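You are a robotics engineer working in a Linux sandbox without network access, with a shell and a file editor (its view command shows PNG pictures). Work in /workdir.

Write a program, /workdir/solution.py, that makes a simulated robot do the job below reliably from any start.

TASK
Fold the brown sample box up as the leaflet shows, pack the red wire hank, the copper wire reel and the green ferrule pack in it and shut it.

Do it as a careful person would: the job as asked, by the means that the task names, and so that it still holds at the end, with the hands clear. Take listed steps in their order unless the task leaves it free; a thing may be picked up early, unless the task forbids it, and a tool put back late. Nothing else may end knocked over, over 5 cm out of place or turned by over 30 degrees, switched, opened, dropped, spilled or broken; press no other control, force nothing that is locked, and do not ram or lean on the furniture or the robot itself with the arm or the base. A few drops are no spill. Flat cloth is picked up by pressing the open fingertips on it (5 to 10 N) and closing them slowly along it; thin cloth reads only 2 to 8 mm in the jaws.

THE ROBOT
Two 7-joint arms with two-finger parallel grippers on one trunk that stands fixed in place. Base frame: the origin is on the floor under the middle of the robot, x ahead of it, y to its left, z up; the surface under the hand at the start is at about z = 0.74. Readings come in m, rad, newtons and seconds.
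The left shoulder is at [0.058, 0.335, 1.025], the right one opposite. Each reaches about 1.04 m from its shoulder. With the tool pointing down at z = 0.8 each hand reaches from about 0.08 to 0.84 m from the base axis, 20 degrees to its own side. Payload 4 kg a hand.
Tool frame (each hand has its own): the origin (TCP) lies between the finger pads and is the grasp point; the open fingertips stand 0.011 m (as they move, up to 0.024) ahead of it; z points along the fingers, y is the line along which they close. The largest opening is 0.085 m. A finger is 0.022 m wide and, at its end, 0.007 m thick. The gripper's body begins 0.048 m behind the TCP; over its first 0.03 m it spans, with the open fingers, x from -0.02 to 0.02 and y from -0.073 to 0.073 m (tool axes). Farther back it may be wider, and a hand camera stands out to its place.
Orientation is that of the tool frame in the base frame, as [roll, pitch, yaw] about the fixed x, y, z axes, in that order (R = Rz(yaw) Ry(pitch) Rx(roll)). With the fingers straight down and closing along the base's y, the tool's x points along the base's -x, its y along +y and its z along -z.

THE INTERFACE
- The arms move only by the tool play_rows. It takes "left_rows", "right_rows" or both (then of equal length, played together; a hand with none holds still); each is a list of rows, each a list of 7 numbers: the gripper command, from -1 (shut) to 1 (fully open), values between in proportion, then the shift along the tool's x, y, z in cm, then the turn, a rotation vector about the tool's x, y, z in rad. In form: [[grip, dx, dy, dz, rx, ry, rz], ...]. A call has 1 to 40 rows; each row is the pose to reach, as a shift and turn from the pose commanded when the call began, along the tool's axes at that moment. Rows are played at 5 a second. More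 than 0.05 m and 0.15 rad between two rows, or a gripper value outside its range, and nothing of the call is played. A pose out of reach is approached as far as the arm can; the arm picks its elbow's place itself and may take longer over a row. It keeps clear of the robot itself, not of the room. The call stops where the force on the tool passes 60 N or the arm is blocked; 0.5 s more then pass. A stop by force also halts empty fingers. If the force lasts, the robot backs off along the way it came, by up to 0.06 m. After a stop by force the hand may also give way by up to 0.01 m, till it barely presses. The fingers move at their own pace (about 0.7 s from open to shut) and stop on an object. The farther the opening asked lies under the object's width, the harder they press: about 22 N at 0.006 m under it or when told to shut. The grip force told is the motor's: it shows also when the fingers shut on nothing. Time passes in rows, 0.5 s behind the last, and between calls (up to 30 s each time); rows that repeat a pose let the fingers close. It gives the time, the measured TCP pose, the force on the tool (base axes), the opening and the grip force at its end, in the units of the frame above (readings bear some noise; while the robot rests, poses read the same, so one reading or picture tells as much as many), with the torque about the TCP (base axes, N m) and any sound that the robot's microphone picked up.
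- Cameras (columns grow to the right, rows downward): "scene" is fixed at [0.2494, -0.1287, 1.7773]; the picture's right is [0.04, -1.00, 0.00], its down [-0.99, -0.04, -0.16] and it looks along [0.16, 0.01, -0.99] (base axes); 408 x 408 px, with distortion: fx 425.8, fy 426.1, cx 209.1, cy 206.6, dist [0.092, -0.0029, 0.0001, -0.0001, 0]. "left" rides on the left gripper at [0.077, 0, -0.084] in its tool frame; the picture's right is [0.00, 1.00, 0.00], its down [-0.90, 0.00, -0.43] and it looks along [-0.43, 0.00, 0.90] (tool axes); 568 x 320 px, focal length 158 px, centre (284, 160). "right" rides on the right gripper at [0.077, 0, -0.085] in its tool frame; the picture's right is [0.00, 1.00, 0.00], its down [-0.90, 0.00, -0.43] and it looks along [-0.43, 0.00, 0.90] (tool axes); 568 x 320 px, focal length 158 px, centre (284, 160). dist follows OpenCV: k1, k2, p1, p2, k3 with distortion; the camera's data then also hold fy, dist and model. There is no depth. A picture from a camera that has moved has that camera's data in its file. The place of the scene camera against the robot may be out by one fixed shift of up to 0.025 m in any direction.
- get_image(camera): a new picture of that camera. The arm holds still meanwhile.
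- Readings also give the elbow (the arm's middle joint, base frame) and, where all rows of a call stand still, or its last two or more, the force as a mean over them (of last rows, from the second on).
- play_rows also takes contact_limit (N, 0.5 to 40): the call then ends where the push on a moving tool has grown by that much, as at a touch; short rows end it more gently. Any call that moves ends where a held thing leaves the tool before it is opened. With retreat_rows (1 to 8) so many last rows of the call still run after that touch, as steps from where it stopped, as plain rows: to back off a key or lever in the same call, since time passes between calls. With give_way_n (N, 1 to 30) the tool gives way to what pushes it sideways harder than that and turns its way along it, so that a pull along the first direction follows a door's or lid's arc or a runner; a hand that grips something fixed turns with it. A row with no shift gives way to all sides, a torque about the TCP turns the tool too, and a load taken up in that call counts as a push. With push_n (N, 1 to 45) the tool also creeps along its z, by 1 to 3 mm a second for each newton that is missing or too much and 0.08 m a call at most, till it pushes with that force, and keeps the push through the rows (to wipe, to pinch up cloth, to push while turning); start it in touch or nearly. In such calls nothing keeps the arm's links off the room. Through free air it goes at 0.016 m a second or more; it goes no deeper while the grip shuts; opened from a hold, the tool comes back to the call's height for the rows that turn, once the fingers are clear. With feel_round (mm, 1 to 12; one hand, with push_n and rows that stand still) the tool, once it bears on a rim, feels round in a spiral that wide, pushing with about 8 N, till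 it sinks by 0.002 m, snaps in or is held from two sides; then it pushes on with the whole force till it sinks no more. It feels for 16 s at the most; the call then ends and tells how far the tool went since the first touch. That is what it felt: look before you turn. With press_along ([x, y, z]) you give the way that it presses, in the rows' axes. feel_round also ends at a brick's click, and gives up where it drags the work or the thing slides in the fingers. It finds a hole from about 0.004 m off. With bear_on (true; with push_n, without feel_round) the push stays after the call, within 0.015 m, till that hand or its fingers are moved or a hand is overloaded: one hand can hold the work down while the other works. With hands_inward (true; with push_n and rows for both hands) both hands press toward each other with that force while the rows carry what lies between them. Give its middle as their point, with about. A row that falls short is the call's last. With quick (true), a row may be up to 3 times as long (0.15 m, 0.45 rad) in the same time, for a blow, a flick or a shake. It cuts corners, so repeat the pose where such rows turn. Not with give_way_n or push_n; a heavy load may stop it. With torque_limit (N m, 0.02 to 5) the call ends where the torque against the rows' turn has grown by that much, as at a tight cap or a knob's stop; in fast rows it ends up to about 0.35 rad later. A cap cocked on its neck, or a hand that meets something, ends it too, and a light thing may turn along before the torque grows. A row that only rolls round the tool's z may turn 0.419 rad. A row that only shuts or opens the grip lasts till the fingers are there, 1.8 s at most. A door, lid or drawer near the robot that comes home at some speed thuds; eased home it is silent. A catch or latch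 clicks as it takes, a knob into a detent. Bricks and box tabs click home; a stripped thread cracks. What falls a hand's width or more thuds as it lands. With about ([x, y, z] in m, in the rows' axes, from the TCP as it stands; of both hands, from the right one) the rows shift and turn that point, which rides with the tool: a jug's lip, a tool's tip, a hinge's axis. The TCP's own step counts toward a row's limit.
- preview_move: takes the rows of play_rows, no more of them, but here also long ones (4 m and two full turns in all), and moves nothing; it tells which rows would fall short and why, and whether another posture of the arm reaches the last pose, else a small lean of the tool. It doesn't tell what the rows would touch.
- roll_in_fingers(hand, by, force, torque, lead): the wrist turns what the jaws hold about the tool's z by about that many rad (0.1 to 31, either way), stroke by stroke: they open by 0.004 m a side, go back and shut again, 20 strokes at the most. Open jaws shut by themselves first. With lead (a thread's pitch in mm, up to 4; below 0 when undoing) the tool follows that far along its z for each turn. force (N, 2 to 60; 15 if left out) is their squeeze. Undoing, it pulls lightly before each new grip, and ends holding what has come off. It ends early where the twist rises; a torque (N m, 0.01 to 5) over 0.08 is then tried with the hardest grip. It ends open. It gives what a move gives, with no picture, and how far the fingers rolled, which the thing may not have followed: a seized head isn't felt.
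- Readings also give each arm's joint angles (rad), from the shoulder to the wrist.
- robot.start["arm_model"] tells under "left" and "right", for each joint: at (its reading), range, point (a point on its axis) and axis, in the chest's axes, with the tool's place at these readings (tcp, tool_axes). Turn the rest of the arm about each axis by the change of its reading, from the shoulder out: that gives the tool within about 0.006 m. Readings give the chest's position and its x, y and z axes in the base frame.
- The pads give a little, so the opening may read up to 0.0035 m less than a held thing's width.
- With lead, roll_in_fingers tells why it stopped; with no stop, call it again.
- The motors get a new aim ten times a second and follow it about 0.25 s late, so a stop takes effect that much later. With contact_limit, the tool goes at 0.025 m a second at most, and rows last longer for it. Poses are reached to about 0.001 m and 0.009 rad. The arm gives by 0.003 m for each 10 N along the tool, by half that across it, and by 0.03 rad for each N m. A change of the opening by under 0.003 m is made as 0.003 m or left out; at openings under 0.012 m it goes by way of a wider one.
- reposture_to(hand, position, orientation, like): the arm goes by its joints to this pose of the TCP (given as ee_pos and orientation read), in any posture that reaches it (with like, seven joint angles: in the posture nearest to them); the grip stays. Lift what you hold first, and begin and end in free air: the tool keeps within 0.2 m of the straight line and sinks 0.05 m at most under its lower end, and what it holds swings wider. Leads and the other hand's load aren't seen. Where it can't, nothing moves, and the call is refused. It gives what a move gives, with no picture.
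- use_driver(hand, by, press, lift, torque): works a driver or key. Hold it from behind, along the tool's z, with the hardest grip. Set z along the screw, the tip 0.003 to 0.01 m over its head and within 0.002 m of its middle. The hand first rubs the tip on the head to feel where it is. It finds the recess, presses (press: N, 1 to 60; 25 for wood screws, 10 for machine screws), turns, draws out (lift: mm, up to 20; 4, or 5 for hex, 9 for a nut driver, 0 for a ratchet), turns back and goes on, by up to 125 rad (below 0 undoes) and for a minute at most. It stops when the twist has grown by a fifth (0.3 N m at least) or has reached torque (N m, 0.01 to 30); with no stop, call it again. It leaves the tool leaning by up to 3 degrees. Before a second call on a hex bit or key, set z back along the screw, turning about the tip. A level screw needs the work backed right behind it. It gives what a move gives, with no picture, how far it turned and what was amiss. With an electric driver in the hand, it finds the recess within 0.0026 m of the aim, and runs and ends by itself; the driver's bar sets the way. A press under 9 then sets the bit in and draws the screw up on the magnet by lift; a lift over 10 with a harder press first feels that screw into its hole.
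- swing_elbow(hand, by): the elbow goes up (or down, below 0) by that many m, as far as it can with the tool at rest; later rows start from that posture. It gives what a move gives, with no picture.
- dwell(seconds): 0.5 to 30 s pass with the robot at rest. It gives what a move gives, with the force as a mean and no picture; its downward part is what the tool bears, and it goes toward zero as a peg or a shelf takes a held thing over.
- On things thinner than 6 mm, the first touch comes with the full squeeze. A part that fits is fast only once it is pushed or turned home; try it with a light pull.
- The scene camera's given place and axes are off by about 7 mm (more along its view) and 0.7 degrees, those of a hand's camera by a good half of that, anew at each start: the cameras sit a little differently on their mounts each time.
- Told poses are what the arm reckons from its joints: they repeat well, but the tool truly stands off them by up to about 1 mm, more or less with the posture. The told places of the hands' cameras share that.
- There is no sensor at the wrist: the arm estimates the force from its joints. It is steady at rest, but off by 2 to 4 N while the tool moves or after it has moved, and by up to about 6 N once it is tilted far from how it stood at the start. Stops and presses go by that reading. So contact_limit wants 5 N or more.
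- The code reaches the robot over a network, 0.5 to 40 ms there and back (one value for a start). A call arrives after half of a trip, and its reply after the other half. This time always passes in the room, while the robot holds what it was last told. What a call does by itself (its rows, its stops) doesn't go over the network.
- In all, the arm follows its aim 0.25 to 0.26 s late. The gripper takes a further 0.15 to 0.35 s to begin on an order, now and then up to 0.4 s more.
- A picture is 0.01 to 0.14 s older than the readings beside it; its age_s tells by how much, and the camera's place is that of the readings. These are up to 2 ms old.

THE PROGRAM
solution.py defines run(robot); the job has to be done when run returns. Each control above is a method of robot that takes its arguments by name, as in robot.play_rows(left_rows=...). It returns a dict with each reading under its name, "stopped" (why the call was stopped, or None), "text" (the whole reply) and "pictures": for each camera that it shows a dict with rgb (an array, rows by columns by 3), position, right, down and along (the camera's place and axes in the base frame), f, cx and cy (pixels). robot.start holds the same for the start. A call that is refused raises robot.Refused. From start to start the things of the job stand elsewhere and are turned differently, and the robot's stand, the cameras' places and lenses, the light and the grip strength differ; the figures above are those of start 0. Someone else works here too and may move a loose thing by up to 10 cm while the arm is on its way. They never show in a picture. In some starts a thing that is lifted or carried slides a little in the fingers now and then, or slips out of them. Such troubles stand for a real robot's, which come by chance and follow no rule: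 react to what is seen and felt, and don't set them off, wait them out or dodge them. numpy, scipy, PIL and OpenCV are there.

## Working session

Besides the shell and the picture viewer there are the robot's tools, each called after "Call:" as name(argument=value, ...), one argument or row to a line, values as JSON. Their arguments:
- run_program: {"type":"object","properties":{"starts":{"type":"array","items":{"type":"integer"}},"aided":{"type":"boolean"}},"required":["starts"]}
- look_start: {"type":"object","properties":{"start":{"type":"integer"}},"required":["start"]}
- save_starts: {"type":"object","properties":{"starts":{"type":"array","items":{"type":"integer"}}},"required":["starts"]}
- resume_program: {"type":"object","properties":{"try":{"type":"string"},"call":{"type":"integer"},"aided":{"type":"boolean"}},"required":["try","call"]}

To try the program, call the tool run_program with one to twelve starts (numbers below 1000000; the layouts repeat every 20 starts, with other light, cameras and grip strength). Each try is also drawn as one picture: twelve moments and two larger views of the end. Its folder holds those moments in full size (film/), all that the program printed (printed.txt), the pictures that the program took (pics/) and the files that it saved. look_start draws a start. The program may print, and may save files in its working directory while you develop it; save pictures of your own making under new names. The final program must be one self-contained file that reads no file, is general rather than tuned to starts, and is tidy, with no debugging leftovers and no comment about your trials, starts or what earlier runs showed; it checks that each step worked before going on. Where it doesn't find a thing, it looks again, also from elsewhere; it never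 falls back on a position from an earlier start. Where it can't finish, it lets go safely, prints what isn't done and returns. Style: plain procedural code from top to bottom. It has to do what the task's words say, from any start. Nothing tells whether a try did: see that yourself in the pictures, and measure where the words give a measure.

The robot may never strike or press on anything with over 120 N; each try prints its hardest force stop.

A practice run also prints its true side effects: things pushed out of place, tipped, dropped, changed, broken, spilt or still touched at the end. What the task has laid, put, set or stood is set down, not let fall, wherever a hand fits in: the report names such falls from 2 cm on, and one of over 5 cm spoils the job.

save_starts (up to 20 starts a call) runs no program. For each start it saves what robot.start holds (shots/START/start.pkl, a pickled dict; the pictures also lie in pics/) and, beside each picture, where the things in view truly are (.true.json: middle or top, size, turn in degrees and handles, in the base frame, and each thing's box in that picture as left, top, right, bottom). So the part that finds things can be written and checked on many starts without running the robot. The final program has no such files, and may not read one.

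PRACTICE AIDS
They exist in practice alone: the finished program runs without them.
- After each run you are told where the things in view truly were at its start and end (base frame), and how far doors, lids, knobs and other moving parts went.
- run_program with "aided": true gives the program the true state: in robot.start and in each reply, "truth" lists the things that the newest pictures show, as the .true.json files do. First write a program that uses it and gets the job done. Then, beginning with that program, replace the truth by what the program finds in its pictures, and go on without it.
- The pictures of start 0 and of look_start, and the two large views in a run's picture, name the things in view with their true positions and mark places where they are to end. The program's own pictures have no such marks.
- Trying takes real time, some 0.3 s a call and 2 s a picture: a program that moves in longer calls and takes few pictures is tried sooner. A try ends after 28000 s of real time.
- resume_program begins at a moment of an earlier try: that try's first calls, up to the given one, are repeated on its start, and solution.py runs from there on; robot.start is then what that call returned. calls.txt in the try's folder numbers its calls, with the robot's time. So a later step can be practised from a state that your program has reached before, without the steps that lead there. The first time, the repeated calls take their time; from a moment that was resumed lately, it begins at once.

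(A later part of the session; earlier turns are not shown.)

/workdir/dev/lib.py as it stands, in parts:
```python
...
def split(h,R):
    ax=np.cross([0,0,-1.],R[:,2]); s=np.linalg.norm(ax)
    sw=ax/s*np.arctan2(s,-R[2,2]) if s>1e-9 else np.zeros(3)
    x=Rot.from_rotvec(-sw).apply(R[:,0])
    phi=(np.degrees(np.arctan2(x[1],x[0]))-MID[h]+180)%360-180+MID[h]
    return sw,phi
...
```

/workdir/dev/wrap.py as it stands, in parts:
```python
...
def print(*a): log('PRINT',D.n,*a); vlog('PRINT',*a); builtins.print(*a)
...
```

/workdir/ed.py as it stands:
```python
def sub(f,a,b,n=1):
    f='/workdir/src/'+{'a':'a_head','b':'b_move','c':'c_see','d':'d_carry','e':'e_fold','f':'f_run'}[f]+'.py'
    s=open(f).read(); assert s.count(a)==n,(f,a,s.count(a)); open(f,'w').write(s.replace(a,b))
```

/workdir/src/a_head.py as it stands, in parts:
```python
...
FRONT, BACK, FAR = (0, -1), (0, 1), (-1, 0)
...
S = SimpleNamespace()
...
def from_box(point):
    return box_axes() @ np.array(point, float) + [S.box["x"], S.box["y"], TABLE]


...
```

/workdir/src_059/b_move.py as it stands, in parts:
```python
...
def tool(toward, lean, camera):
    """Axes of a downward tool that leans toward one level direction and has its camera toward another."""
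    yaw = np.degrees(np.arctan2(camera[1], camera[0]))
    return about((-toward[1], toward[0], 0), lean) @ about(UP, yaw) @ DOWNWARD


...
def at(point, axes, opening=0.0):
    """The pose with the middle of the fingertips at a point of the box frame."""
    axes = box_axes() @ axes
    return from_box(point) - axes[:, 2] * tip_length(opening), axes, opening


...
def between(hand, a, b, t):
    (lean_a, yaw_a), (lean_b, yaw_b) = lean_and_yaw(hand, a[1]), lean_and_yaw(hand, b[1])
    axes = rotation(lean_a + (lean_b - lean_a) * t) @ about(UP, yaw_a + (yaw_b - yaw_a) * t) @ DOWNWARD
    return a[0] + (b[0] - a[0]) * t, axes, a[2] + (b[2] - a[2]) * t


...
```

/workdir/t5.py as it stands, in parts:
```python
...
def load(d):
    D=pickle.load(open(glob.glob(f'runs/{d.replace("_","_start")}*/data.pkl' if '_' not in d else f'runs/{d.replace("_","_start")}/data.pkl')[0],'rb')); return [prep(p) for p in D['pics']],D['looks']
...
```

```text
truly, parts that move: brown sample box back wall turns from 90 (shut) to 0 (open) degrees: -0 at the start, -0.1 to 90.5 on the way, 87.6 at the end; brown sample box right back ear turns from 90 (shut) to 0 (open) degrees: 0 at the start, -58.6 to 155.5 on the way, 89.7 at the end; brown sample box right side turns from 90 (shut) to 0 (open) degrees: -0 at the start, -0 to 154.9 on the way, 89.8 at the end; brown sample box left back ear turns from 90 (shut) to 0 (open) degrees: 0 at the start, -67.2 to 156.1 on the way, 89.5 at the end; brown sample box lid turns from 90 (shut) to 0 (open) degrees: 0 at the start, -1.3 to 92.4 on the way, 92.4 at the end; brown sample box left side turns from 90 (shut) to 0 (open) degrees: -0 at the start, -0 to 157.6 on the way, 89.8 at the end; brown sample box right lid wing turns from 90 (shut) to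 0 (open) degrees: 0 at the start, 0 to 157.4 on the way, 93.3 at the end; brown sample box front wall turns from 90 (shut) to 0 (open) degrees: -0 at the start, -0.1 to 90.9 on the way, 89.5 at the end
Trying again: a finger came down on something beside the red wire hank
Trying again: stopped in row 4 (left hand): the held thing left the tool; the commanded pose is now the measured one
The box is folded, packed and shut.

start 123456: the program ran to its end; ended at 874 s after 426 calls; force stops 0; side effects: none; picture: runs/063_start123456/film.png
truly, at the start (base frame, m): brown sample box middle [0.52, -0.211, 0.741], turned 146.0 degrees; red wire hank middle [0.605, 0.284, 0.749], turned -169.0 degrees; brown sample box inside top [0.519, -0.212, 0.743], turned 146.0 degrees; copper wire reel middle [0.476, 0.005, 0.75], turned -67.0 degrees; green ferrule pack middle [0.675, 0.029, 0.75], turned 133.0 degrees; brown sample box back wall middle [0.456, -0.305, 0.741], turned to -0.0 degrees (shut 90.0, open 0.0); brown sample box right back ear middle [0.368, -0.243, 0.741], turned to 0.0 degrees (shut 90.0, open 0.0); brown sample box lid middle [0.396, -0.394, 0.741], turned to -0.0 degrees (shut 90.0, open 0.0); brown sample box left back ear middle [0.546, -0.365, 0.741], turned to 0.0 degrees (shut 90.0, open 0.0); brown sample box right lid wing middle [0.313, -0.342, 0.741], turned to 0.0 degrees (shut 90.0, open 0.0); brown sample box left lid wing middle [0.475, -0.452, 0.741], turned to 0.0 degrees (shut 90.0, open 0.0); brown sample box right side middle [0.431, -0.15, 0.741], turned to -0.0 degrees (shut 90.0, open 0.0); brown sample box left side middle [0.61, -0.272, 0.741], turned to -0.0 degrees (shut 90.0, open 0.0); brown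 sample box lid flap middle [0.338, -0.479, 0.741], turned to 0.0 degrees (shut 90.0, open 0.0); brown sample box right front ear middle [0.494, -0.057, 0.741], turned to -0.0 degrees (shut 90.0, open 0.0); brown sample box front wall middle [0.584, -0.117, 0.741], turned to -0.0 degrees (shut 90.0, open 0.0)
truly, at the end (base frame, m): brown sample box wall top middle [0.534, 0.016, 0.795], turned to 89.2 degrees (shut 90.0, open 0.0); brown sample box lid middle [0.53, -0.074, 0.794], turned to 92.4 degrees (shut 90.0, open 0.0); brown sample box lid flap middle [0.533, 0.008, 0.772], turned to 87.3 degrees (shut 90.0, open 0.0); brown sample box front wall middle [0.534, 0.02, 0.768], turned to 89.5 degrees (shut 90.0, open 0.0); brown sample box inner wall middle [0.533, 0.012, 0.768], turned to 90.0 degrees (shut 90.0, open 0.0); brown sample box back wall middle [0.527, -0.155, 0.768], turned to 87.6 degrees (shut 90.0, open 0.0); brown sample box right side middle [0.449, -0.064, 0.768], turned to 90.0 degrees (shut 90.0, open 0.0); brown sample box left side middle [0.612, -0.07, 0.768], turned to 89.8 degrees (shut 90.0, open 0.0)
truly, parts that move: brown sample box back wall turns from 90 (shut) to 0 (open) degrees: -0 at the start, -0.1 to 90.5 on the way, 87.6 at the end; brown sample box right back ear turns from 90 (shut) to 0 (open) degrees: 0 at the start, -54.2 to 157.4 on the way, 89.6 at the end; brown sample box lid turns from 90 (shut) to 0 (open) degrees: -0 at the start, -1.1 to 92.4 on the way, 92.4 at the end; brown sample box left back ear turns from 90 (shut) to 0 (open) degrees: 0 at the start, -58 to 156 on the way, 89.5 at the end; brown sample box right lid wing turns from 90 (shut) to 0 (open) degrees: 0 at the start, 0 to 158.9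 on the way, 94.2 at the end; brown sample box left lid wing turns from 90 (shut) to 0 (open) degrees: 0 at the start, 0 to 158.7 on the way, 94 at the end; brown sample box right side turns from 90 (shut) to 0 (open) degrees: -0 at the start, -0 to 153.6 on the way, 90 at the end; brown sample box left side turns from 90 (shut) to 0 (open) degrees: -0 at the start, -0 to 154.9 on the way, 89.8 at the end
The box is folded, packed and shut.

start 500007: the program ran to its end; ended at 859 s after 423 calls; force stops 0; side effects: none; picture: runs/063_start500007/film.png
truly, at the start (base frame, m): brown sample box middle [0.479, -0.018, 0.741], turned 171.0 degrees; red wire hank middle [0.74, 0.173, 0.749], turned 18.0 degrees; brown sample box inside top [0.478, -0.02, 0.743], turned 171.0 degrees; copper wire reel middle [0.456, 0.356, 0.75], turned -61.0 degrees; green ferrule pack middle [0.437, 0.241, 0.75], turned 76.0 degrees; brown sample box left back ear middle [0.569, -0.146, 0.741], turned to 0.0 degrees (shut 90.0, open 0.0); brown sample box back wall middle [0.462, -0.13, 0.741], turned to -0.0 degrees (shut 90.0, open 0.0); brown sample box left side middle [0.586, -0.034, 0.741], turned to -0.0 degrees (shut 90.0, open 0.0); brown sample box left lid wing middle [0.542, -0.255, 0.741], turned to 0.0 degrees (shut 90.0, open 0.0); brown sample box lid middle [0.446, -0.237, 0.741], turned to 0.0 degrees (shut 90.0, open 0.0); brown sample box right back ear middle [0.355, -0.113, 0.741], turned to 0.0 degrees (shut 90.0, open 0.0); brown sample box right side middle [0.372, -0.002, 0.741], turned to -0.0 degrees (shut 90.0, open 0.0); brown sample box left front ear middle [0.602, 0.077, 0.741], turned to -0.0 degrees (shut 90.0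, open 0.0); brown sample box front wall middle [0.496, 0.094, 0.741], turned to -0.0 degrees (shut 90.0, open 0.0); brown sample box right lid wing middle [0.349, -0.226, 0.741], turned to 0.0 degrees (shut 90.0, open 0.0); brown sample box wall top middle [0.5, 0.123, 0.741], turned to -0.0 degrees (shut 90.0, open 0.0)
truly, at the end (base frame, m): brown sample box middle [0.518, -0.049, 0.741], turned 178.0 degrees; brown sample box wall top middle [0.521, 0.035, 0.795], turned to 88.6 degrees (shut 90.0, open 0.0); brown sample box lid middle [0.518, -0.056, 0.794], turned to 92.4 degrees (shut 90.0, open 0.0); brown sample box lid flap middle [0.521, 0.026, 0.772], turned to 87.3 degrees (shut 90.0, open 0.0); brown sample box front wall middle [0.522, 0.038, 0.768], turned to 89.5 degrees (shut 90.0, open 0.0); brown sample box inner wall middle [0.521, 0.031, 0.769], turned to 90.7 degrees (shut 90.0, open 0.0); brown sample box back wall middle [0.514, -0.136, 0.768], turned to 87.6 degrees (shut 90.0, open 0.0); brown sample box left side middle [0.599, -0.052, 0.768], turned to 89.8 degrees (shut 90.0, open 0.0); brown sample box right side middle [0.436, -0.045, 0.768], turned to 89.9 degrees (shut 90.0, open 0.0); leaflet middle [0.902, -0.177, 0.873], turned -96.0 degrees
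truly, parts that move: brown sample box left back ear turns from 90 (shut) to 0 (open) degrees: 0 at the start, -37.3 to 154.3 on the way, 89.5 at the end; brown sample box back wall turns from 90 (shut) to 0 (open) degrees: -0 at the start, -0.1 to 90.5 on the way, 87.6 at the end; brown sample box left side turns from 90 (shut) to 0 (open) degrees: -0 at the start, -0 to 149.2 on the way, 89.8 at the end; brown sample box left lid wing turns from 90 (shut) to 0 (open) degrees: 0 at the start, 0 to 159.5 on the way, 94.5 at the end; brown sample box lid turns from 90 (shut) to 0 (open) degrees: 0 at the start, -1.2 to 92.4 on the way, 92.4 at the end; brown sample box right back ear turns from 90 (shut) to 0 (open) degrees: 0 at the start, -55.2 to 158.3 on the way, 89.6 at the end; brown sample box right side turns from 90 (shut) to 0 (open) degrees: -0 at the start, -0 to 153.9 on the way, 89.9 at the end; brown sample box left front ear turns from 90 (shut) to 0 (open) degrees: -0 at the start, -37.3 to 159.6 on the way, 89.6 at the end
The box is folded, packed and shut.

start 777701: the program ran to its end; ended at 985 s after 484 calls; force stops 0; side effects: none; picture: runs/063_start777701/film.png
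truly, at the start (base frame, m): brown sample box middle [0.432, -0.232, 0.741], turned -154.0 degrees; red wire hank middle [0.536, 0.187, 0.749], turned -108.0 degrees; brown sample box inside top [0.433, -0.233, 0.743], turned -154.0 degrees; copper wire reel middle [0.384, 0.072, 0.75], turned 21.0 degrees; green ferrule pack middle [0.582, 0.019, 0.75], turned 175.0 degrees; brown sample box back wall middle [0.481, -0.334, 0.741], turned to -0.0 degrees (shut 90.0, open 0.0); brown sample box lid middle [0.528, -0.431, 0.741], turned to 0.0 degrees (shut 90.0, open 0.0); brown sample box left back ear middle [0.578, -0.286, 0.741], turned to 0.0 degrees (shut 90.0, open 0.0); brown sample box left lid wing middle [0.617, -0.392, 0.741], turned to 0.0 degrees (shut 90.0, open 0.0); brown sample box right back ear middle [0.383, -0.38, 0.741], turned to 0.0 degrees (shut 90.0, open 0.0); brown sample box right lid wing middle [0.441, -0.476, 0.741], turned to 0.0 degrees (shut 90.0, open 0.0); brown sample box lid flap middle [0.572, -0.524, 0.741], turned to 0.0 degrees (shut 90.0, open 0.0); brown sample box left side middle [0.529, -0.185, 0.741], turned to -0.0 degrees (shut 90.0, open 0.0); brown sample box right side middle [0.334, -0.278, 0.741], turned to -0.0 degrees (shut 90.0, open 0.0); leaflet middle [0.799, -0.314, 0.873], turned -108.0 degrees; brown sample box front wall middle [0.383, -0.129, 0.741], turned to -0.0 degrees (shut 90.0, open 0.0)
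truly, at the end (base frame, m): brown sample box wall top middle [0.433, 0.022, 0.795], turned to 88.4 degrees (shut 90.0, open 0.0); brown sample box lid middle [0.436, -0.068, 0.794], turned to 92.3 degrees (shut 90.0, open 0.0); brown sample box lid flap middle [0.433, 0.014, 0.772], turned to 87.4 degrees (shut 90.0, open 0.0); brown sample box front wall middle [0.433, 0.025, 0.768], turned to 89.5 degrees (shut 90.0, open 0.0); brown sample box inner wall middle [0.433, 0.018, 0.769], turned to 90.9 degrees (shut 90.0, open 0.0); brown sample box back wall middle [0.438, -0.149, 0.768], turned to 87.7 degrees (shut 90.0, open 0.0); brown sample box left side middle [0.517, -0.059, 0.768], turned to 89.8 degrees (shut 90.0, open 0.0); brown sample box right side middle [0.354, -0.064, 0.768], turned to 89.8 degrees (shut 90.0, open 0.0); leaflet middle [0.799, -0.314, 0.873], turned -108.0 degrees
truly, parts that move: brown sample box back wall turns from 90 (shut) to 0 (open) degrees: -0 at the start, -0.1 to 90.6 on the way, 87.7 at the end; brown sample box lid turns from 90 (shut) to 0 (open) degrees: 0 at the start, -0.6 to 92.3 on the way, 92.3 at the end; brown sample box left back ear turns from 90 (shut) to 0 (open) degrees: 0 at the start, -55 to 157.3 on the way, 90.7 at the end; brown sample box left lid wing turns from 90 (shut) to 0 (open) degrees: 0 at the start, 0 to 159.9 on the way, 94.8 at the end; brown sample box right back ear turns from 90 (shut) to 0 (open) degrees: 0 at the start, -59.9 to 157 on the way, 90.8 at the end; brown sample box right lid wing turns from 90 (shut) to 0 (open) degrees: 0 at the start, 0 to 159 on the way, 94.3 at the end; brown sample box lid flap turns from 90 (shut) to 0 (open) degrees: 0 at the start, 0 to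 117 on the way, 87.4 at the end; brown sample box left side turns from 90 (shut) to 0 (open) degrees: -0 at the start, -0 to 154 on the way, 89.8 at the end
Trying again: the copper wire reel is not in the fingers
Trying again: stopped in row 4 (left hand): the held thing left the tool; the commanded pose is now the measured one
The box is folded, packed and shut.
```

```bash
cd /workdir && cp solution.py final_063.py && ./mk stop=pack_things
```

```text
(no output)
```

Call:
run_program(
  starts=[2416],
  aided=true,
)

```text
start 2416: the program ran to its end; ended at 732 s after 358 calls; force stops 0; side effects: none; picture: runs/064_start2416/film.png
truly, at the start (base frame, m): brown sample box middle [0.52, -0.211, 0.741], turned 146.0 degrees; red wire hank middle [0.605, 0.284, 0.749], turned -169.0 degrees; brown sample box inside top [0.519, -0.212, 0.743], turned 146.0 degrees; copper wire reel middle [0.476, 0.005, 0.75], turned -67.0 degrees; green ferrule pack middle [0.675, 0.029, 0.75], turned 133.0 degrees; brown sample box back wall middle [0.456, -0.305, 0.741], turned to -0.0 degrees (shut 90.0, open 0.0); brown sample box right side middle [0.431, -0.15, 0.741], turned to -0.0 degrees (shut 90.0, open 0.0); brown sample box left side middle [0.61, -0.272, 0.741], turned to -0.0 degrees (shut 90.0, open 0.0); brown sample box right back ear middle [0.368, -0.243, 0.741], turned to 0.0 degrees (shut 90.0, open 0.0); brown sample box front wall middle [0.584, -0.117, 0.741], turned to -0.0 degrees (shut 90.0, open 0.0); brown sample box left back ear middle [0.546, -0.365, 0.741], turned to 0.0 degrees (shut 90.0, open 0.0); brown sample box right front ear middle [0.494, -0.057, 0.741], turned to -0.0 degrees (shut 90.0, open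 0.0); brown sample box wall top middle [0.601, -0.093, 0.741], turned to -0.0 degrees (shut 90.0, open 0.0); brown sample box left front ear middle [0.673, -0.179, 0.741], turned to -0.0 degrees (shut 90.0, open 0.0); brown sample box lid middle [0.396, -0.394, 0.741], turned to -0.0 degrees (shut 90.0, open 0.0); brown sample box inner wall middle [0.617, -0.068, 0.741], turned to -0.0 degrees (shut 90.0, open 0.0)
truly, at the end (base frame, m): brown sample box middle [0.533, -0.065, 0.741], turned 179.0 degrees; red wire hank middle [0.605, 0.284, 0.749], turned -169.0 degrees; brown sample box inside top [0.533, -0.067, 0.743], turned 179.0 degrees; copper wire reel middle [0.412, 0.215, 0.75], turned -64.0 degrees; green ferrule pack middle [0.722, 0.155, 0.75], turned 134.0 degrees; brown sample box lid flap middle [0.528, -0.346, 0.875], turned to 24.6 degrees (shut 90.0, open 0.0); brown sample box right lid wing middle [0.454, -0.256, 0.832], turned to 94.0 degrees (shut 90.0, open 0.0); brown sample box left lid wing middle [0.606, -0.259, 0.832], turned to 91.8 degrees (shut 90.0, open 0.0); brown sample box lid middle [0.529, -0.266, 0.813], turned to 0.9 degrees (shut 90.0, open 0.0); brown sample box wall top middle [0.535, 0.019, 0.795], turned to 89.4 degrees (shut 90.0, open 0.0); brown sample box front wall middle [0.535, 0.022, 0.768], turned to 89.5 degrees (shut 90.0, open 0.0); brown sample box inner wall middle [0.535, 0.015, 0.768], turned to 89.8 degrees (shut 90.0, open 0.0); brown sample box back wall middle [0.531, -0.174, 0.755], turned to 31.5 degrees (shut 90.0, open 0.0); brown sample box left back ear middle [0.584, -0.148, 0.768], turned to 92.5 degrees (shut 90.0, open 0.0); brown sample box right back ear middle [0.48, -0.145, 0.768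], turned to 93.1 degrees (shut 90.0, open 0.0); brown sample box left side middle [0.615, -0.067, 0.768], turned to 90.4 degrees (shut 90.0, open 0.0)
truly, parts that move: brown sample box back wall turns from 90 (shut) to 0 (open) degrees: -0 at the start, -0.2 to 82.2 on the way, 31.5 at the end; brown sample box right side turns from 90 (shut) to 0 (open) degrees: -0 at the start, -0 to 154.7 on the way, 90.4 at the end; brown sample box left side turns from 90 (shut) to 0 (open) degrees: -0 at the start, -0 to 155.6 on the way, 90.4 at the end; brown sample box right back ear turns from 90 (shut) to 0 (open) degrees: 0 at the start, -58 to 158.3 on the way, 93.1 at the end; brown sample box front wall turns from 90 (shut) to 0 (open) degrees: -0 at the start, -0.1 to 90.8 on the way, 89.5 at the end; brown sample box left back ear turns from 90 (shut) to 0 (open) degrees: 0 at the start, -60.6 to 157.6 on the way, 92.5 at the end; brown sample box right front ear turns from 90 (shut) to 0 (open) degrees: -0 at the start, -58 to 158 on the way, 89.6 at the end; brown sample box wall top turns from 90 (shut) to 0 (open) degrees: -0 at the start, -0 to 97.7 on the way, 89.4 at the end
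Trying again: the left hand cannot reach
Trying again: the left hand cannot reach
Trying again: the left hand cannot reach
Trying again: the left hand cannot reach
Trying again: the left hand cannot reach
Not done: creasing the lid's flap, and the steps after it.
```

```bash
cd /workdir && ./lg 064_2416 260 | sed -n '/fold_back_wall/,$p' | head -40
```

```text
===== fold_back_wall call 218 t None
look(2s) n=251 q=[0.97, 0.97] box [534.1 -64.8 178.4] err [ 0.8 1.1 -0.1] back=35/35 lid=3/2 flap=24/25
===== fold_lid call 251 t None
 TEXT 275 rise:359 left hand out of reach, approached as far as the arm can: row 3 (row 3: joint 4 at its end (1 is at the should
look(1s) n=282 q=[0.96, 0.96] box [531.7 -63.9 179.5] err [ 1. 1.2 -0.2] back=31/33 w+=95/94
 TEXT 306 rise:359 left hand out of reach, approached as far as the arm can: row 3 (row 3: joint 4 at its end (1 is at the should
look(1s) n=313 q=[0.97, 0.97] box [534.1 -65.5 178.7] err [ 0.8 1.1 -0.2] w-=93/92
 TEXT 314 crease_on_lid:1339 left hand out of reach, approached as far as the arm can: row 12 (row 12: joint 4 at its end (1 is at the shou
PRINT 314 Trying again: the left hand cannot reach
 TEXT 316 back_off:380 left hand out of reach, approached as far as the arm can: row 3 (row 3: joint 4 at its end (1 is at the should
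 TEXT 319 rise:359 left hand out of reach, approached as far as the arm can: row 1 (row 1: joint 4 at its end (1 is at the should
look(2s) n=322 q=[0.97, 0.97] box [533.8 -64.7 178.7] err [ 0.5 1.8 -0.1] 
 TEXT 323 crease_on_lid:1339 left hand out of reach, approached as far as the arm can: row 12 (row 12: joint 4 at its end (1 is at the shou
PRINT 323 Trying again: the left hand cannot reach
 TEXT 325 back_off:380 left hand out of reach, approached as far as the arm can: row 3 (row 3: joint 4 at its end (1 is at the should
 TEXT 328 rise:359 left hand out of reach, approached as far as the arm can: row 1 (row 1: joint 4 at its end (1 is at the should
look(2s) n=331 q=[0.98, 0.98] box [534.5 -65.1 178.6] err [ 1.2 1.5 -0.2] 
 TEXT 332 crease_on_lid:1339 left hand out of reach, approached as far as the arm can: row 12 (row 12: joint 4 at its end (1 is at the shou
PRINT 332 Trying again: the left hand cannot reach
 TEXT 334 back_off:380 left hand out of reach, approached as far as the arm can: row 3 (row 3: joint 4 at its end (1 is at the should
 TEXT 337 rise:359 left hand out of reach, approached as far as the arm can: row 1 (row 1: joint 4 at its end (1 is at the should
look(1s) n=340 q=[0.97, 0.98] box [534.3 -64.3 178.7] err [ 1. 2.3 -0.1] 
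 TEXT 341 crease_on_lid:1339 left hand out of reach, approached as far as the arm can: row 12 (row 12: joint 4 at its end (1 is at the shou
PRINT 341 Trying again: the left hand cannot reach
 TEXT 343 back_off:380 left hand out of reach, approached as far as the arm can: row 3 (row 3: joint 4 at its end (1 is at the should
 TEXT 346 rise:359 left hand out of reach, approached as far as the arm can: row 1 (row 1: joint 4 at its end (1 is at the should
look(1s) n=349 q=[0.97, 0.97] box [534. -64.9 178.7] err [ 0.6 1.6 -0.1] 
 TEXT 350 crease_on_lid:1339 left hand out of reach, approached as far as the arm can: row 12 (row 12: joint 4 at its end (1 is at the shou
PRINT 350 Trying again: the left hand cannot reach
 TEXT 352 back_off:380 left hand out of reach, approached as far as the arm can: row 2 (row 2: joint 4 at its end (1 is at the should
 TEXT 355 rise:359 left hand out of reach, approached as far as the arm can: row 1 (row 1: joint 4 at its end (1 is at the should
look(1s) n=358 q=[0.97, 0.97] box [533.5 -64.8 178.6] err [ 0.2 1.8 -0.3] 
PRINT 358 Not done: creasing the lid's flap, and the steps after it.
END 358 None {'back': 31.5, 's+': 90.4, 's-': 90.4, 'e++': 93.1, 'front': 89.5, 'e-+': 92.5, 'e+-': 89.6, 'top': 89.4, 'e--': 89.6, 'lid': 0.9, 'inner': 89.8, 'w+': 94.0, 'w-': 91.8, 'flap': 24.6}
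 red [ -62.6 -350.5 9. ]
 cop [ 128.6 -276.7 10. ]
 gre [-182.9 -224.5 10. ]
```

```bash
cd /workdir && python3 - <<'E'
import pickle,numpy as np
np.set_printoptions(precision=4,suppress=True)
s=pickle.load(open('shots/0/start.pkl','rb')); m=s['arm_model']['left']
J=m['joints'] if 'joints' in m else m
for j in J: print(j)
print({k:v for k,v in m.items() if k!='joints'})
E
cat dev/kin.py | head -50; ./vb 064_2416 313 316 | cut -c1-250; grep -n "" runs/063_start2416/calls.txt | awk '$4=="get_image"{printf "%s ",$1}' | cut -c1-600
```

```text
at
range
point
axis
slides
tcp
tool_axes
{'at': [-0.28501, 0.60633, -0.98716, 1.46328, 0.50894, 1.34408, 2.40751], 'range': [[-3.05433, 3.05433], [-2.19911, 2.19911], [-3.05433, 3.05433], [0.03491, 2.53073], [-3.05433, 3.05433], [-2.04204, 2.04204], [-3.05433, 3.05433]], 'point': [[0.06, 0.33, -0.1284], [0.0585, 0.3352, 0.0], [0.1717, 0.375, 0.1729], [0.2836, 0.4041, 0.3488], [0.4313, 0.2635, 0.3052], [0.5078, 0.1942, 0.2815], [0.5078, 0.1939, 0.114]], 'axis': [[0.0, 0.0, -1.0], [-0.2811, 0.9597, 0.0], [0.5468, 0.1602, 0.8218], [0.5032, 0.7216, -0.4755], [0.724, -0.6524, -0.2239], [0.6693, 0.743, -0.0007], [0.0002, -0.0012, -1.0]], 'slides': [False, False, False, False, False, False, False], 'tcp': [0.5078, 0.1937, -0.028], 'tool_axes': [[-1.0, -0.0008, -0.0002], [-0.0008, 1.0, -0.0012], [0.0002, -0.0012, -1.0]]}
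import numpy as np, pickle
from scipy.spatial.transform import Rotation as Rot
M=pickle.load(open('/workdir/shots/10/start.pkl','rb'))['arm_model']
CH=np.array([0,0,1.025])
def fk(h,q,full=False):
    m=M[h]; R=np.eye(3); t=np.zeros(3); P=[];A=[]
    for i in range(7):
        a=np.array(m['axis'][i]); a=a/np.linalg.norm(a); p=np.array(m['point'][i])
        P.append(R@p+t+CH); A.append(R@a)
        Ri=Rot.from_rotvec(a*(q[i]-m['at'][i])).as_matrix()
        t=R@(p-Ri@p)+t; R=R@Ri
    tcp=R@np.array(m['tcp'])+t+CH; Rt=R@np.array(m['tool_axes']).T
    return (tcp,Rt,np.array(P),np.array(A)) if full else (tcp,Rt)
def jac(h,q,off=0):
    p,R,P,A=fk(h,q,True); p=p+R[:,2]*off
    return np.vstack([np.cross(A,p-P).T,A.T])
314 crease_on_lid:1339 l [0.8 132.7 156.6] F[2.1 -2.6 -1.6] w0.0 r [-0.5 348.1 221.7] F[1.6 0.2 2.3] w62.2 left hand out of reach, approached as far as the arm can: row 12 (row 12: joint 4 at its end 
315 back_off:374 l [0.6 132.5 156.6] F[2.1 -2.5 -1.5] w0.0 
316 back_off:380 l [1.9 131.1 173.2] F[1.8 0.5 -1.7] w0.0 left hand out of reach, approached as far as the arm can: row 3 (row 3: joint 4 at its end (1 is at the should
4:4 5:5 7:7 8:8 10:10 11:11 14:14 15:15 18:18 29:29 30:30 33:33 35:35 46:46 47:47 57:57 58:58 68:68 69:69 92:92 93:93 116:116 117:117 128:128 129:129 140:140 141:141 152:152 153:153 164:164 165:165 218:218 219:219 251:251 252:252 282:282 283:283 347:347 348:348 371:371 372:372 380:380 381:381 389:389 390:390 398:398 399:399 407:407 408:408 416:416 417:417 
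```

```bash
cd /workdir && cat > audit.py <<'E'
import sys,glob,numpy as np,collections
src=''.join(open(f).read() for f in sorted(glob.glob('/workdir/src/*.py'))); g={}; exec(compile(src,'sol','exec'),g); S=g['S']; L=src.splitlines()
LEFT,RIGHT=g['HANDS']; rec={}
def move_both(paths,step=40,touch=None,roughly=False):
    f=sys._getframe(1); st=[]
    while f and f.f_code.co_filename=='sol':
        if f.f_code.co_name not in('move','approach'): st.append(f'{f.f_code.co_name}:{f.f_lineno}')
        f=f.f_back
    for h,p in paths.items():
        for pose in (p if isinstance(p,list) else [p]):
            w=pose[0]-309.5*pose[1][:,2]; d=np.linalg.norm(w-[*g['SHOULDER'][h],1025])
            k=(h[0],'<'.join(st[:3]),'rough' if roughly else ''); 
            if d>rec.get(k,(0,))[0]: rec[k]=(d,g['tip_of'](pose).round(),case)
            S.aim[h]=pose
    return False
g.update(move_both=move_both,measured=lambda h:(*S.aim[h][:2],max(S.aim[h][2],3)),force=lambda h:np.array([0,0,0.]),wait=lambda s:0,take_picture=lambda h:0,width=lambda h:3,print=lambda *a:0)
g['press']=lambda h,place,axes,push,height=3: g['move'](h,[g['at']((*place,height+z),axes) for z in (12,-5)])
def do(f,*a):
    try: g[f](*a)
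    except g['Trouble'] as t: pass
def look():
    h=290 if g['raised']('back') else 190; g['rise'](h-60); at,tool=g['at'],g['tool']
    move_both({LEFT:at((0,-100,h),tool(g['FRONT'],0,g['FRONT']),85),RIGHT:at((0,200,h),tool(g['BACK'],0,g['BACK']),85)},roughly=True)
for case in eval(sys.argv[1]):
    S.box=dict(zip(('x','y','yaw'),case)); S.aim={}; look_=look
    S.aim={h:g['over_table'](400,s*200,290,0,85) for h,s in((LEFT,1),(RIGHT,-1))}
    for s in(1,-1): do('fold_side',s); look(); S.box['side',s]=40; do('fold_side',s); look()
    for s in(1,-1):
        for e in(1,-1): do('fold_ear',s,e); look()
    do('fold_front'); look(); S.box.update(front=20); do('fold_front'); look(); do('fold_front'); look()
    do('fold_back'); look(); S.box['flap']=25; do('fold_back'); look()
    for back in(28,40):
        S.box.update(back=back)
        for s in(1,-1):
            for a in(0,40): S.box['wing',s]=a; do('fold_wing',s); look()
        for a in(0,25): S.box['flap']=a; do('fold_flap'); look()
    for b,l in((32,0),(32,30),(80,70)): S.box.update(back=b,lid=l); do('shut_lid'); look()
for k,v in sorted(rec.items(),key=lambda kv:-kv[1][0]):
    if v[0]>float(sys.argv[2]): print(f'{v[0]:.0f}',*k,v[1],v[2])
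E
python3 audit.py "[(540,-70,178),(540,-70,183)]" 712; echo; python3 audit.py "[(440,-75,175),(440,-75,185),(490,-70,183),(455,-70,183)]" 712
```

```text
783 l rise:359<crease_on_lid:1344<fold_flap:1359 rough [  0. 145. 220.] (540, -70, 183)
781 l rise:359<crease_on_lid:1344<fold_wing:1355 rough [ -0. 141. 220.] (540, -70, 183)
762 l crease_on_lid:1339<fold_flap:1359  [  0. 145. 150.] (540, -70, 183)
759 l crease_on_lid:1339<fold_wing:1355  [ -0. 141. 146.] (540, -70, 183)
745 l crease_on_lid:1340<fold_flap:1359  [  0. 145.  70.] (540, -70, 183)
745 l crease_on_lid:1343<fold_flap:1359  [  0. 145.  70.] (540, -70, 183)
742 l crease_on_lid:1340<fold_wing:1355  [ -0. 141.  66.] (540, -70, 183)
742 l crease_on_lid:1343<fold_wing:1355  [ -0. 141.  66.] (540, -70, 183)

753 l rise:359<crease_on_lid:1344<fold_flap:1359 rough [ -0. 145. 220.] (490, -70, 183)
750 l rise:359<crease_on_lid:1344<fold_wing:1355 rough [ -0. 141. 220.] (490, -70, 183)
735 l rise:359<crease_on_lid:1344<fold_wing:1353 rough [105. 213. 220.] (440, -75, 185)
731 l crease_on_lid:1339<fold_flap:1359  [ -0. 145. 150.] (490, -70, 183)
727 l crease_on_lid:1339<fold_wing:1355  [ -0. 141. 146.] (490, -70, 183)
720 l crease:1129<attempt:389<crease_on_lid:1341  [ 18. 213.  13.] (440, -75, 185)
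720 l crease:1132<attempt:389<crease_on_lid:1341  [ 21. 213.  18.] (440, -75, 185)
714 l crease_on_lid:1340<fold_flap:1359  [ -0. 145.  70.] (490, -70, 183)
714 l crease_on_lid:1343<fold_flap:1359  [ -0. 145.  70.] (490, -70, 183)
```

```bash
cd /workdir && python3 - <<'E'
from ed import sub
sub('e','''    hand, (_, v), axes = holder
    upright, poses = tool(FRONT, 0, axes[:2, 0]), []
''','''    hand, (_, v), axes = holder
    first_axes, poses = axes if hand == LEFT else tool(BACK, 0, BACK), []
''')
sub('e','between(hand, at(place, upright), at(place, axes), share)','between(hand, at(place, first_axes), at(place, axes), share)')
E
python3 audit.py "[(550,-80,178),(550,-80,185)]" 705; echo; python3 audit.py "[(440,-75,175),(440,-75,185),(490,-70,183),(459,-80,185)]" 705
echo; cat runs/05[2-9]_*/log.txt runs/064*/log.txt | grep "TEXT" | grep -v "heard\|dragged\|upset\|held thing" | sed -E 's/ *TEXT [0-9]+ //; s/:[0-9]+//; s/row [0-9]+//g; s/approached as far as the arm can//' | cut -c1-90 | sort | uniq -c | sort -rn | head -30
```

```text
733 l rise:359<crease_on_lid:1344<fold_flap:1359 rough [  0. 164. 220.] (550, -80, 185)
720 l rise:359 rough [  0. 182. 130.] (550, -80, 185)
718 l rise:359<crease_on_lid:1344<fold_wing:1355 rough [ -7. 150. 220.] (550, -80, 185)
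717 l crease_on_lid:1346<fold_wing:1355  [ -0.  30. 220.] (550, -80, 185)
717 l crease_on_lid:1346<fold_flap:1359  [ -0.  30. 220.] (550, -80, 185)
715 l fold_ear:1156  [-130.  -99.   85.] (550, -80, 178)
709 l fold_back:1310  [  0. 175. 100.] (550, -80, 185)
706 l fold_ear:1157  [-130.  -99.   20.] (550, -80, 178)

747 l rise:359<crease_on_lid:1344<fold_wing:1353 rough [105. 213. 220.] (459, -80, 185)
734 l crease:1129<attempt:389<crease_on_lid:1341  [ 18. 213.  13.] (459, -80, 185)
733 l crease:1132<attempt:389<crease_on_lid:1341  [ 21. 213.  18.] (459, -80, 185)
718 l pry_up:1103<crease:1123<attempt:389  [ 61. 213.  28.] (459, -80, 185)
717 l crease:1118<attempt:389<crease_on_lid:1341  [ 89. 213.  93.] (459, -80, 185)
711 l pry_up:1102<crease:1123<attempt:389  [ 74. 213.  -6.] (459, -80, 185)
707 l back_off:380<attempt:393<crease_on_lid:1341 rough [105. 213.  66.] (459, -80, 185)
707 l pry_up:1099<crease:1123<attempt:389  [ 85. 213.  -4.] (459, -80, 185)
706 l crease:1121<attempt:389<crease_on_lid:1341  [ 92. 213.  16.] (459, -80, 185)

     32 rise left hand out of reach, :  (: joint 4 at its end (1 is at the should
     28 back_off left hand out of reach, :  (: joint 4 at its end (1 is at the should
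     22 touch_top left hand out of reach, :  (: joint 4 at its end (1 is at the shou
      5 crease_on_lid left hand out of reach, :  (: joint 4 at its end (1 is at the shou
      4 TEXT hold [87.6, 92.4, 87.3] -> [87.6, 92.4, 87.3]
      2 TEXT hold [87.7, 92.3, 87.4] -> [87.7, 92.3, 87.4]
      1 rise left hand out of reach, :  (: the arm would meet the other arm; shor
      1 pick_up left hand out of reach, :  (: joint 4 at its end (1 is at the should
      1 lift left hand out of reach, :  (: the arm would meet the other arm; shor
      1 back_off left hand out of reach, :  (: the arm would meet the other arm; shor
      1 TEXT hold [87.8, 92.3, 87.5] -> [87.8, 92.3, 87.5]
      1 TEXT hold [87.7, 92.4, 87.3] -> [87.7, 92.4, 87.3]
      1 TEXT hold [87.6, 92.6, 87.0] -> [87.6, 92.6, 87.0]
      1 TEXT hold [87.6, 92.5, 87.3] -> [87.6, 92.5, 87.3]
      1 TEXT GIVEUP gre [-17.3 -31.   13. ] yaw -2 tilt 180 z [ 3. 23.]
      1 TEXT DROP 9 -83 cop [ 33.5 -61.8  29. ] yaw -2 tilt 90 z [-6. 64.] pics 142
      1 TEXT DROP 8 -68 red [ -97.8 -103.9    9. ] yaw -75 tilt 180 z [ 0. 18.] pics 126
      1 TEXT DROP 7 -105 cop [  43.7 -155.6   10. ] yaw 89 tilt 0 z [ 0. 20.] pics 114
      1 TEXT DROP 6 -57 red [-124.2  -77.2    9. ] yaw -45 tilt 180 z [ 0. 18.] pics 98
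      1 TEXT DROP 5 -70 cop [ 42.7 -23.2  13. ] yaw 60 tilt 180 z [ 3. 23.] pics 82
      1 TEXT DROP 4 -107 red [-118.9 -107.     9. ] yaw -51 tilt 180 z [ 0. 18.] pics 66
      1 TEXT DROP 3 -95 cop [  46.7 -183.1   10. ] yaw -54 tilt 0 z [ 0. 20.] pics 54
      1 TEXT DROP 23 -115 cop [  42. -184.   10.] yaw 74 tilt 0 z [ 0. 20.] pics 348
      1 TEXT DROP 22 -96 red [-146.9 -137.9    9. ] yaw -29 tilt 180 z [ 0. 18.] pics 336
      1 TEXT DROP 21 -111 cop [  43.4 -173.4   10. ] yaw -71 tilt 180 z [ 0. 20.] pics 324
      1 TEXT DROP 20 -100 red [-146.7 -166.8    9. ] yaw 6 tilt 0 z [ 0. 18.] pics 312
      1 TEXT DROP 2 -82 gre [-20.2 -65.1  23. ] yaw -2 tilt 90 z [ 3. 43.] pics 27
      1 TEXT DROP 19 -60 cop [ 37.8 -35.5  13. ] yaw 73 tilt 0 z [ 3. 23.] pics 288
      1 TEXT DROP 18 -90 red [-116.9 -153.3    9. ] yaw 23 tilt 180 z [ 0. 18.] pics 276
      1 TEXT DROP 17 -57 cop [ 40.  -40.4  13. ] yaw -62 tilt 180 z [ 3. 23.] pics 260
```

```bash
cd /workdir && python3 - <<'E'
from ed import sub
sub('e','''    if s > 0 and S.box["x"] < 460:
''','''    if s > 0 and from_box((77, 213, 0))[0] < 383:
''')
import glob
for d in sorted(glob.glob('runs/06[123]_start*')):
    c=[l.split() for l in open(d+'/calls.txt')]; c=[x for x in c if x and x[0].isdigit()]
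    im=[int(x[0]) for x in c if x[-1]=='get_image']
    pairs=[b for a,b in zip(im,im[1:]) if b==a+1]
    df=[b-a for a,b in zip(pairs,pairs[1:])]
    i=next(k for k in range(len(df)) if df[k:k+4]==[12]*4)
    print(d[14:].rjust(7),df[i-2:i],df[i+4:i+9])
E
python3 audit.py "[(441,-80,185),(459,-80,180),(478,-80,175)]" 715
```

```text
    100 [24, 24] [53, 33, 31, 31, 24]
    101 [24, 36] [53, 33, 31, 31, 24]
    102 [24, 24] [55, 33, 31, 31, 24]
    103 [24, 24] [55, 33, 31, 43, 24]
    104 [24, 24] [54, 33, 31, 31, 24]
    105 [24, 24] [55, 33, 31, 31, 24]
    106 [24, 24] [53, 33, 31, 31, 24]
    107 [24, 36] [53, 33, 31, 31, 24]
    108 [24, 24] [54, 33, 31, 31, 24]
    109 [24, 24] [53, 33, 31, 31, 24]
    110 [24, 24] [54, 33, 31, 31, 24]
740 l rise:359<crease_on_lid:1344<fold_wing:1353 rough [105. 213. 220.] (441, -80, 185)
725 l crease:1129<attempt:389<crease_on_lid:1341  [ 18. 213.  13.] (441, -80, 185)
725 l crease:1132<attempt:389<crease_on_lid:1341  [ 21. 213.  18.] (441, -80, 185)Traceback (most recent call last):
  File "<stdin>", line 11, in <module>
StopIteration
```

```bash
cd /workdir && python3 - <<'E'
import glob
for d in sorted(glob.glob('runs/06[23]_start*')):
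    c=[l.split() for l in open(d+'/calls.txt')]; c=[x for x in c if x and x[0].isdigit()]
    im=[int(x[0]) for x in c if x[-1]=='get_image']
    pairs=[b for a,b in zip(im,im[1:]) if b==a+1]
    df=[b-a for a,b in zip(pairs,pairs[1:])]
    print(d[14:].rjust(7),df[3:])
E
./vb 064_2416 283 300 | cut -c1-170
```

```text
    110 [14, 22, 15, 15, 11, 24, 24, 12, 12, 12, 12, 54, 33, 31, 31, 24, 15, 18, 18, 37]
    111 [16, 15, 11, 15, 24, 24, 12, 12, 11, 12, 12, 52, 27, 33, 31, 31, 24, 16, 18, 18, 37]
    112 [15, 15, 11, 11, 24, 24, 12, 12, 12, 12, 55, 33, 31, 31, 24, 15, 18, 18, 37]
    113 [16, 18, 15, 11, 11, 24, 24, 12, 12, 12, 12, 54, 33, 31, 31, 24, 15, 18, 18, 37]
    114 [13, 18, 15, 18, 15, 11, 11, 24, 24, 12, 12, 12, 12, 53, 33, 31, 31, 24, 15, 18, 18, 37]
    115 [16, 14, 20, 17, 11, 11, 24, 24, 12, 12, 12, 12, 54, 33, 31, 31, 24, 15, 18, 18, 37]
    116 [15, 15, 11, 11, 24, 24, 12, 12, 12, 12, 54, 33, 31, 31, 24, 15, 18, 18, 37]
    117 [16, 11, 24, 11, 24, 12, 12, 12, 12, 55, 33, 31, 31, 24, 16, 18, 18, 23, 37]
    118 [15, 15, 15, 11, 11, 24, 24, 12, 12, 12, 12, 53, 33, 31, 31, 24, 15, 18, 18, 37]
    119 [12, 24, 24, 12, 12, 12, 12, 54, 33, 31, 31, 24, 24, 24, 16, 19, 18, 37]
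 123456 [15, 15, 11, 11, 24, 24, 12, 12, 12, 12, 55, 33, 31, 31, 24, 16, 18, 18, 37]
  13018 [15, 15, 14, 22, 11, 11, 24, 24, 12, 12, 12, 12, 53, 33, 31, 31, 24, 15, 18, 18, 37]
   2416 [15, 17, 11, 11, 24, 24, 12, 12, 12, 12, 54, 33, 31, 65, 24, 9, 9, 9, 9, 9]
  27005 [15, 15, 15, 11, 16, 11, 24, 24, 12, 12, 12, 12, 55, 33, 31, 31, 24, 16, 18, 21, 18, 37]
  41211 [16, 15, 11, 24, 15, 24, 12, 12, 12, 12, 54, 33, 31, 31, 24, 16, 18, 18, 37]
 500007 [16, 11, 24, 36, 12, 12, 12, 12, 54, 33, 31, 43, 24, 15, 18, 18, 37]
   5127 [16, 11, 24, 24, 12, 12, 12, 12, 55, 11, 33, 43, 43, 24, 15, 19, 18, 37]
  66614 [15, 15, 15, 11, 11, 36, 24, 12, 12, 12, 12, 53, 33, 31, 31, 24, 15, 18, 21, 18, 37]
   7332 [15, 15, 11, 11, 24, 24, 12, 12, 12, 12, 54, 33, 31, 31, 24, 15, 18, 18, 37]
 777701 [16, 14, 20, 15, 11, 11, 24, 24, 12, 12, 12, 12, 54, 33, 31, 31, 24, 17, 23, 18, 18, 37]
  80123 [13, 22, 15, 15, 11, 11, 24, 24, 12, 12, 12, 12, 54, 33, 31, 31, 24, 15, 23, 18, 18, 37]
   9909 [15, 17, 11, 11, 24, 24, 12, 12, 12, 12, 54, 33, 31, 31, 24, 16, 18, 18, 37]
283 crease_on_lid:1339 l [0.2 137.1 149.1] F[-0.4 -1.7 -1.] w0.0 r [-77. 348.6 221.8] F[1.4 1.2 1.4] w59.9 
284 crease_on_lid:1340 l [0.6 170.4 10.7] F[2.4 -1.9 -2.2] w0.0 back=29
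285 crease:1118 r [-100.4 248.7 93.8] F[0.4 0.7 1.2] w59.9 
286 pry_up:1086 r [-99.7 248.7 11.3] F[0.3 0.2 1.8] w59.9 
287 pry_up:1087 r [-101.6 249.1 2.1] F[-0.6 0.7 6.3] w60.7 
294 pry_up:1098 r [-95.1 249.1 2.7] F[-1.4 0.2 2.9] w60.3 
295 pry_up:1099 l [-0.2 170.5 5.7] F[10.9 -7.5 31.1] w0.0 r [-90.1 249. 3.3] F[-7.9 0.3 -0.2] w61.4 
296 pry_up:1102 l [-0. 171.3 5.8] F[12. -8.4 30.8] w0.0 r [-88.2 250.9 5.5] F[-15. 1.4 -0.3] w62.9 w-=4
297 pry_up:1103 r [-69.9 251.3 38.7] F[-8. 2.1 4.5] w62.2 w-=54
298 pry_up:1106 r [-82.6 251. 24.7] F[-7.6 2.5 6.3] w62.2 w-=30
299 pry_up:1107 r [-99.5 249.6 7.8] F[1.8 0.9 3.] w59.9 w-=25
300 crease:1129 r [-19.9 249. 17.1] F[-1.5 -0.7 5.] w60.7 w-=153
```

```bash
cd /workdir && for d in runs/05[2-9]_*; do sed -n '/=== fold_lid/,/=== pack/p' $d/log.txt | grep "^look" | grep -o "flap=[0-9/]*" | tr '\n' ',' ; echo -n ' '; done; echo; for d in runs/05[2-9]_*; do sed -n '/=== fold_lid/,/=== pack/p' $d/log.txt | grep "^look" | grep -o "w[+-]=[0-9/]*" | cut -c4- | tr '\n' ',' ; echo -n ' '; done; echo;  for d in runs/05[2-9]_*; do sed -n '/=== fold_back/,/=== fold_lid/p' $d/log.txt | grep "^look" | grep -o "back=[0-9/]*" | cut -c6- | tr '\n' ',' ; echo -n ' '; done; echo; for d in runs/05[2-9]_*; do sed -n '/=== fold_sides/,/=== fold_ears/p' $d/log.txt | grep "^look" | grep -o " s[+-]=[0-9/]*" | cut -c5- | tr '\n' ',' ; echo -n ' '; done; echo; for d in runs/05[2-9]_*; do sed -n '/=== fold_ears/,/=== fold_front/p' $d/log.txt | grep "^look" | grep -o " e[+-][+-]=[0-9/]*" | cut -c6- | tr '\n' ' ' ; done | tr ' ' '\n' | sort -n | sed -n '1,12p;$p' | tr '\n' ' '
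```

```text
flap=66/66, flap=70/68, flap=67/67, flap=71/66, flap=74/68, flap=65/66,  flap=108/67, flap=71/67, flap=71/66, flap=71/66, flap=68/66,      flap=70/68, flap=65/65, flap=70/67, flap=65/67, flap=73/67, flap=70/67, flap=95/67, flap=65/66, flap=71/68, flap=66/66, flap=65/66,flap=88/89, flap=69/67,flap=88/87, flap=69/65,flap=88/87, flap=111/66,flap=54/52,flap=88/87, flap=75/67, flap=61/66,flap=88/87, flap=65/66,flap=88/89, flap=70/65,flap=88/87, 
96/94,95/94, 95/94,96/95, 95/94,98/96, 96/94,97/95, 95/94,95/94, 96/94,98/96,  95/94,95/94, 95/94,95/94, 95/93,96/95, 96/94,97/95, 97/94,95/93,      96/94,97/95, 97/95,96/95, 96/94,99/97, 96/94,97/96, 94/93,96/95, 95/94,93/91, 97/95,95/94, 96/94,96/95, 95/94,98/96, 97/95,97/95, 95/93,96/94, 95/94,96/95, 96/94,96/94, 95/94,95/94, 95/94,96/95,100/94,97/94, 96/94,96/95, 97/95,95/94, 95/94,96/95, 
37/36, 36/35, 36/34, 36/36, 37/35, 36/35,  35/36, 35/35, 37/35, 37/36, 37/35,      36/35, 36/36, 38/36, 37/36, 35/35, 37/36, 36/35, 37/36, 37/36, 37/36, 35/35, 36/36, 37/36, 36/35, 34/36, 35/35, 35/35, 37/36, 
94/92,90/90, 92/91,93/93, 94/92,92/92, 92/91,92/93, 94/92,89/90, 94/92,92/93, 94/92,87/87, 93/91,90/90, 94/93,91/91, 93/92,92/93, 93/91,90/91, 94/92,91/92,      93/91,93/93, 94/92,93/93, 94/93,93/93, 93/92,92/93, 93/92,87/87, 94/92,88/89, 92/91,91/92, 93/91,92/93, 94/93,93/93, 93/92,90/90, 91/90,91/92, 92/91,87/87, 93/92,91/91, 94/92,92/93, 91/90,90/90, 93/92,90/91, 94/92,89/89, 93/92,89/89, 
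84/94 86/92 86/93 87/93 88/91 88/92 88/96 89/92 90/92 90/92 90/93 90/94 97/94 
```

```bash
cd /workdir && cat > t13.py <<'E'
import glob,pickle,numpy as np,sys
src=''.join(open(f).read() for f in sorted(glob.glob('/workdir/src/*.py'))); g={}; exec(compile(src,'sol','exec'),g); S=g['S']
def prep(p):
    p=dict(p); red,_,blue=np.moveaxis(p['rgb'].astype('f4'),2,0); p['contrast']=red-blue; p['warmth']=(red-blue)/(red+blue+20); p['card']=np.clip(p['warmth']/0.15,-1,1); return p
for d in sorted(glob.glob('runs/05[2-9]_*')):
    D=pickle.load(open(d+'/data.pkl','rb'))
    for L in D['looks']:
        if L['args'] and L['args'][0] and list(L['args'][0][0])==['flap']:
            pics=[prep(p) for p in D['pics'][L['pics'][0]:L['pics'][0]+2]]; S.mount,S.edge_bias,S.room=L['mount'],L['bias'],L['room']; out=[]
            for rng in (range(0,120,5),range(0,81,5)):
                hinges=[{'flap':rng}]; exp=dict(L['before']); S.box=dict(exp)
                for reaches in ((10,6,3),(6,3,2)):
                    for c in hinges: g['search_angles'](pics,c,exp)
                    q=g['fit_box'](pics,reaches,g['OUTER_HINGES'].union(*hinges))
                out.append(f"{S.box['flap']:.0f}(q{q:.2f})")
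            print(d[5:],round(L['T']['lid flap']['now']),*out,end=' | ')
E
python3 t13.py
```

```text
052_start40 66 66(q1.00) 66(q1.00) | 052_start42 68 70(q0.99) 70(q0.99) | 052_start43 67 67(q1.00) 67(q1.00) | 052_start44 66 71(q1.00) 71(q1.00) | 052_start45 68 74(q1.00) 74(q1.00) | 052_start46 66 65(q0.99) 65(q0.99) | 052_start48 67 108(q0.99) 65(q0.99) | 052_start53 67 71(q0.99) 71(q0.99) | 052_start54 66 71(q0.99) 71(q0.99) | 052_start59 66 71(q1.00) 71(q1.00) | 052_start61 66 68(q0.99) 68(q0.99) | Traceback (most recent call last):
  File "/workdir/t13.py", line 8, in <module>
    if L['args'] and L['args'][0] and list(L['args'][0][0])==['flap']:
       ~^^^^^^^^
KeyError: 'args'
```

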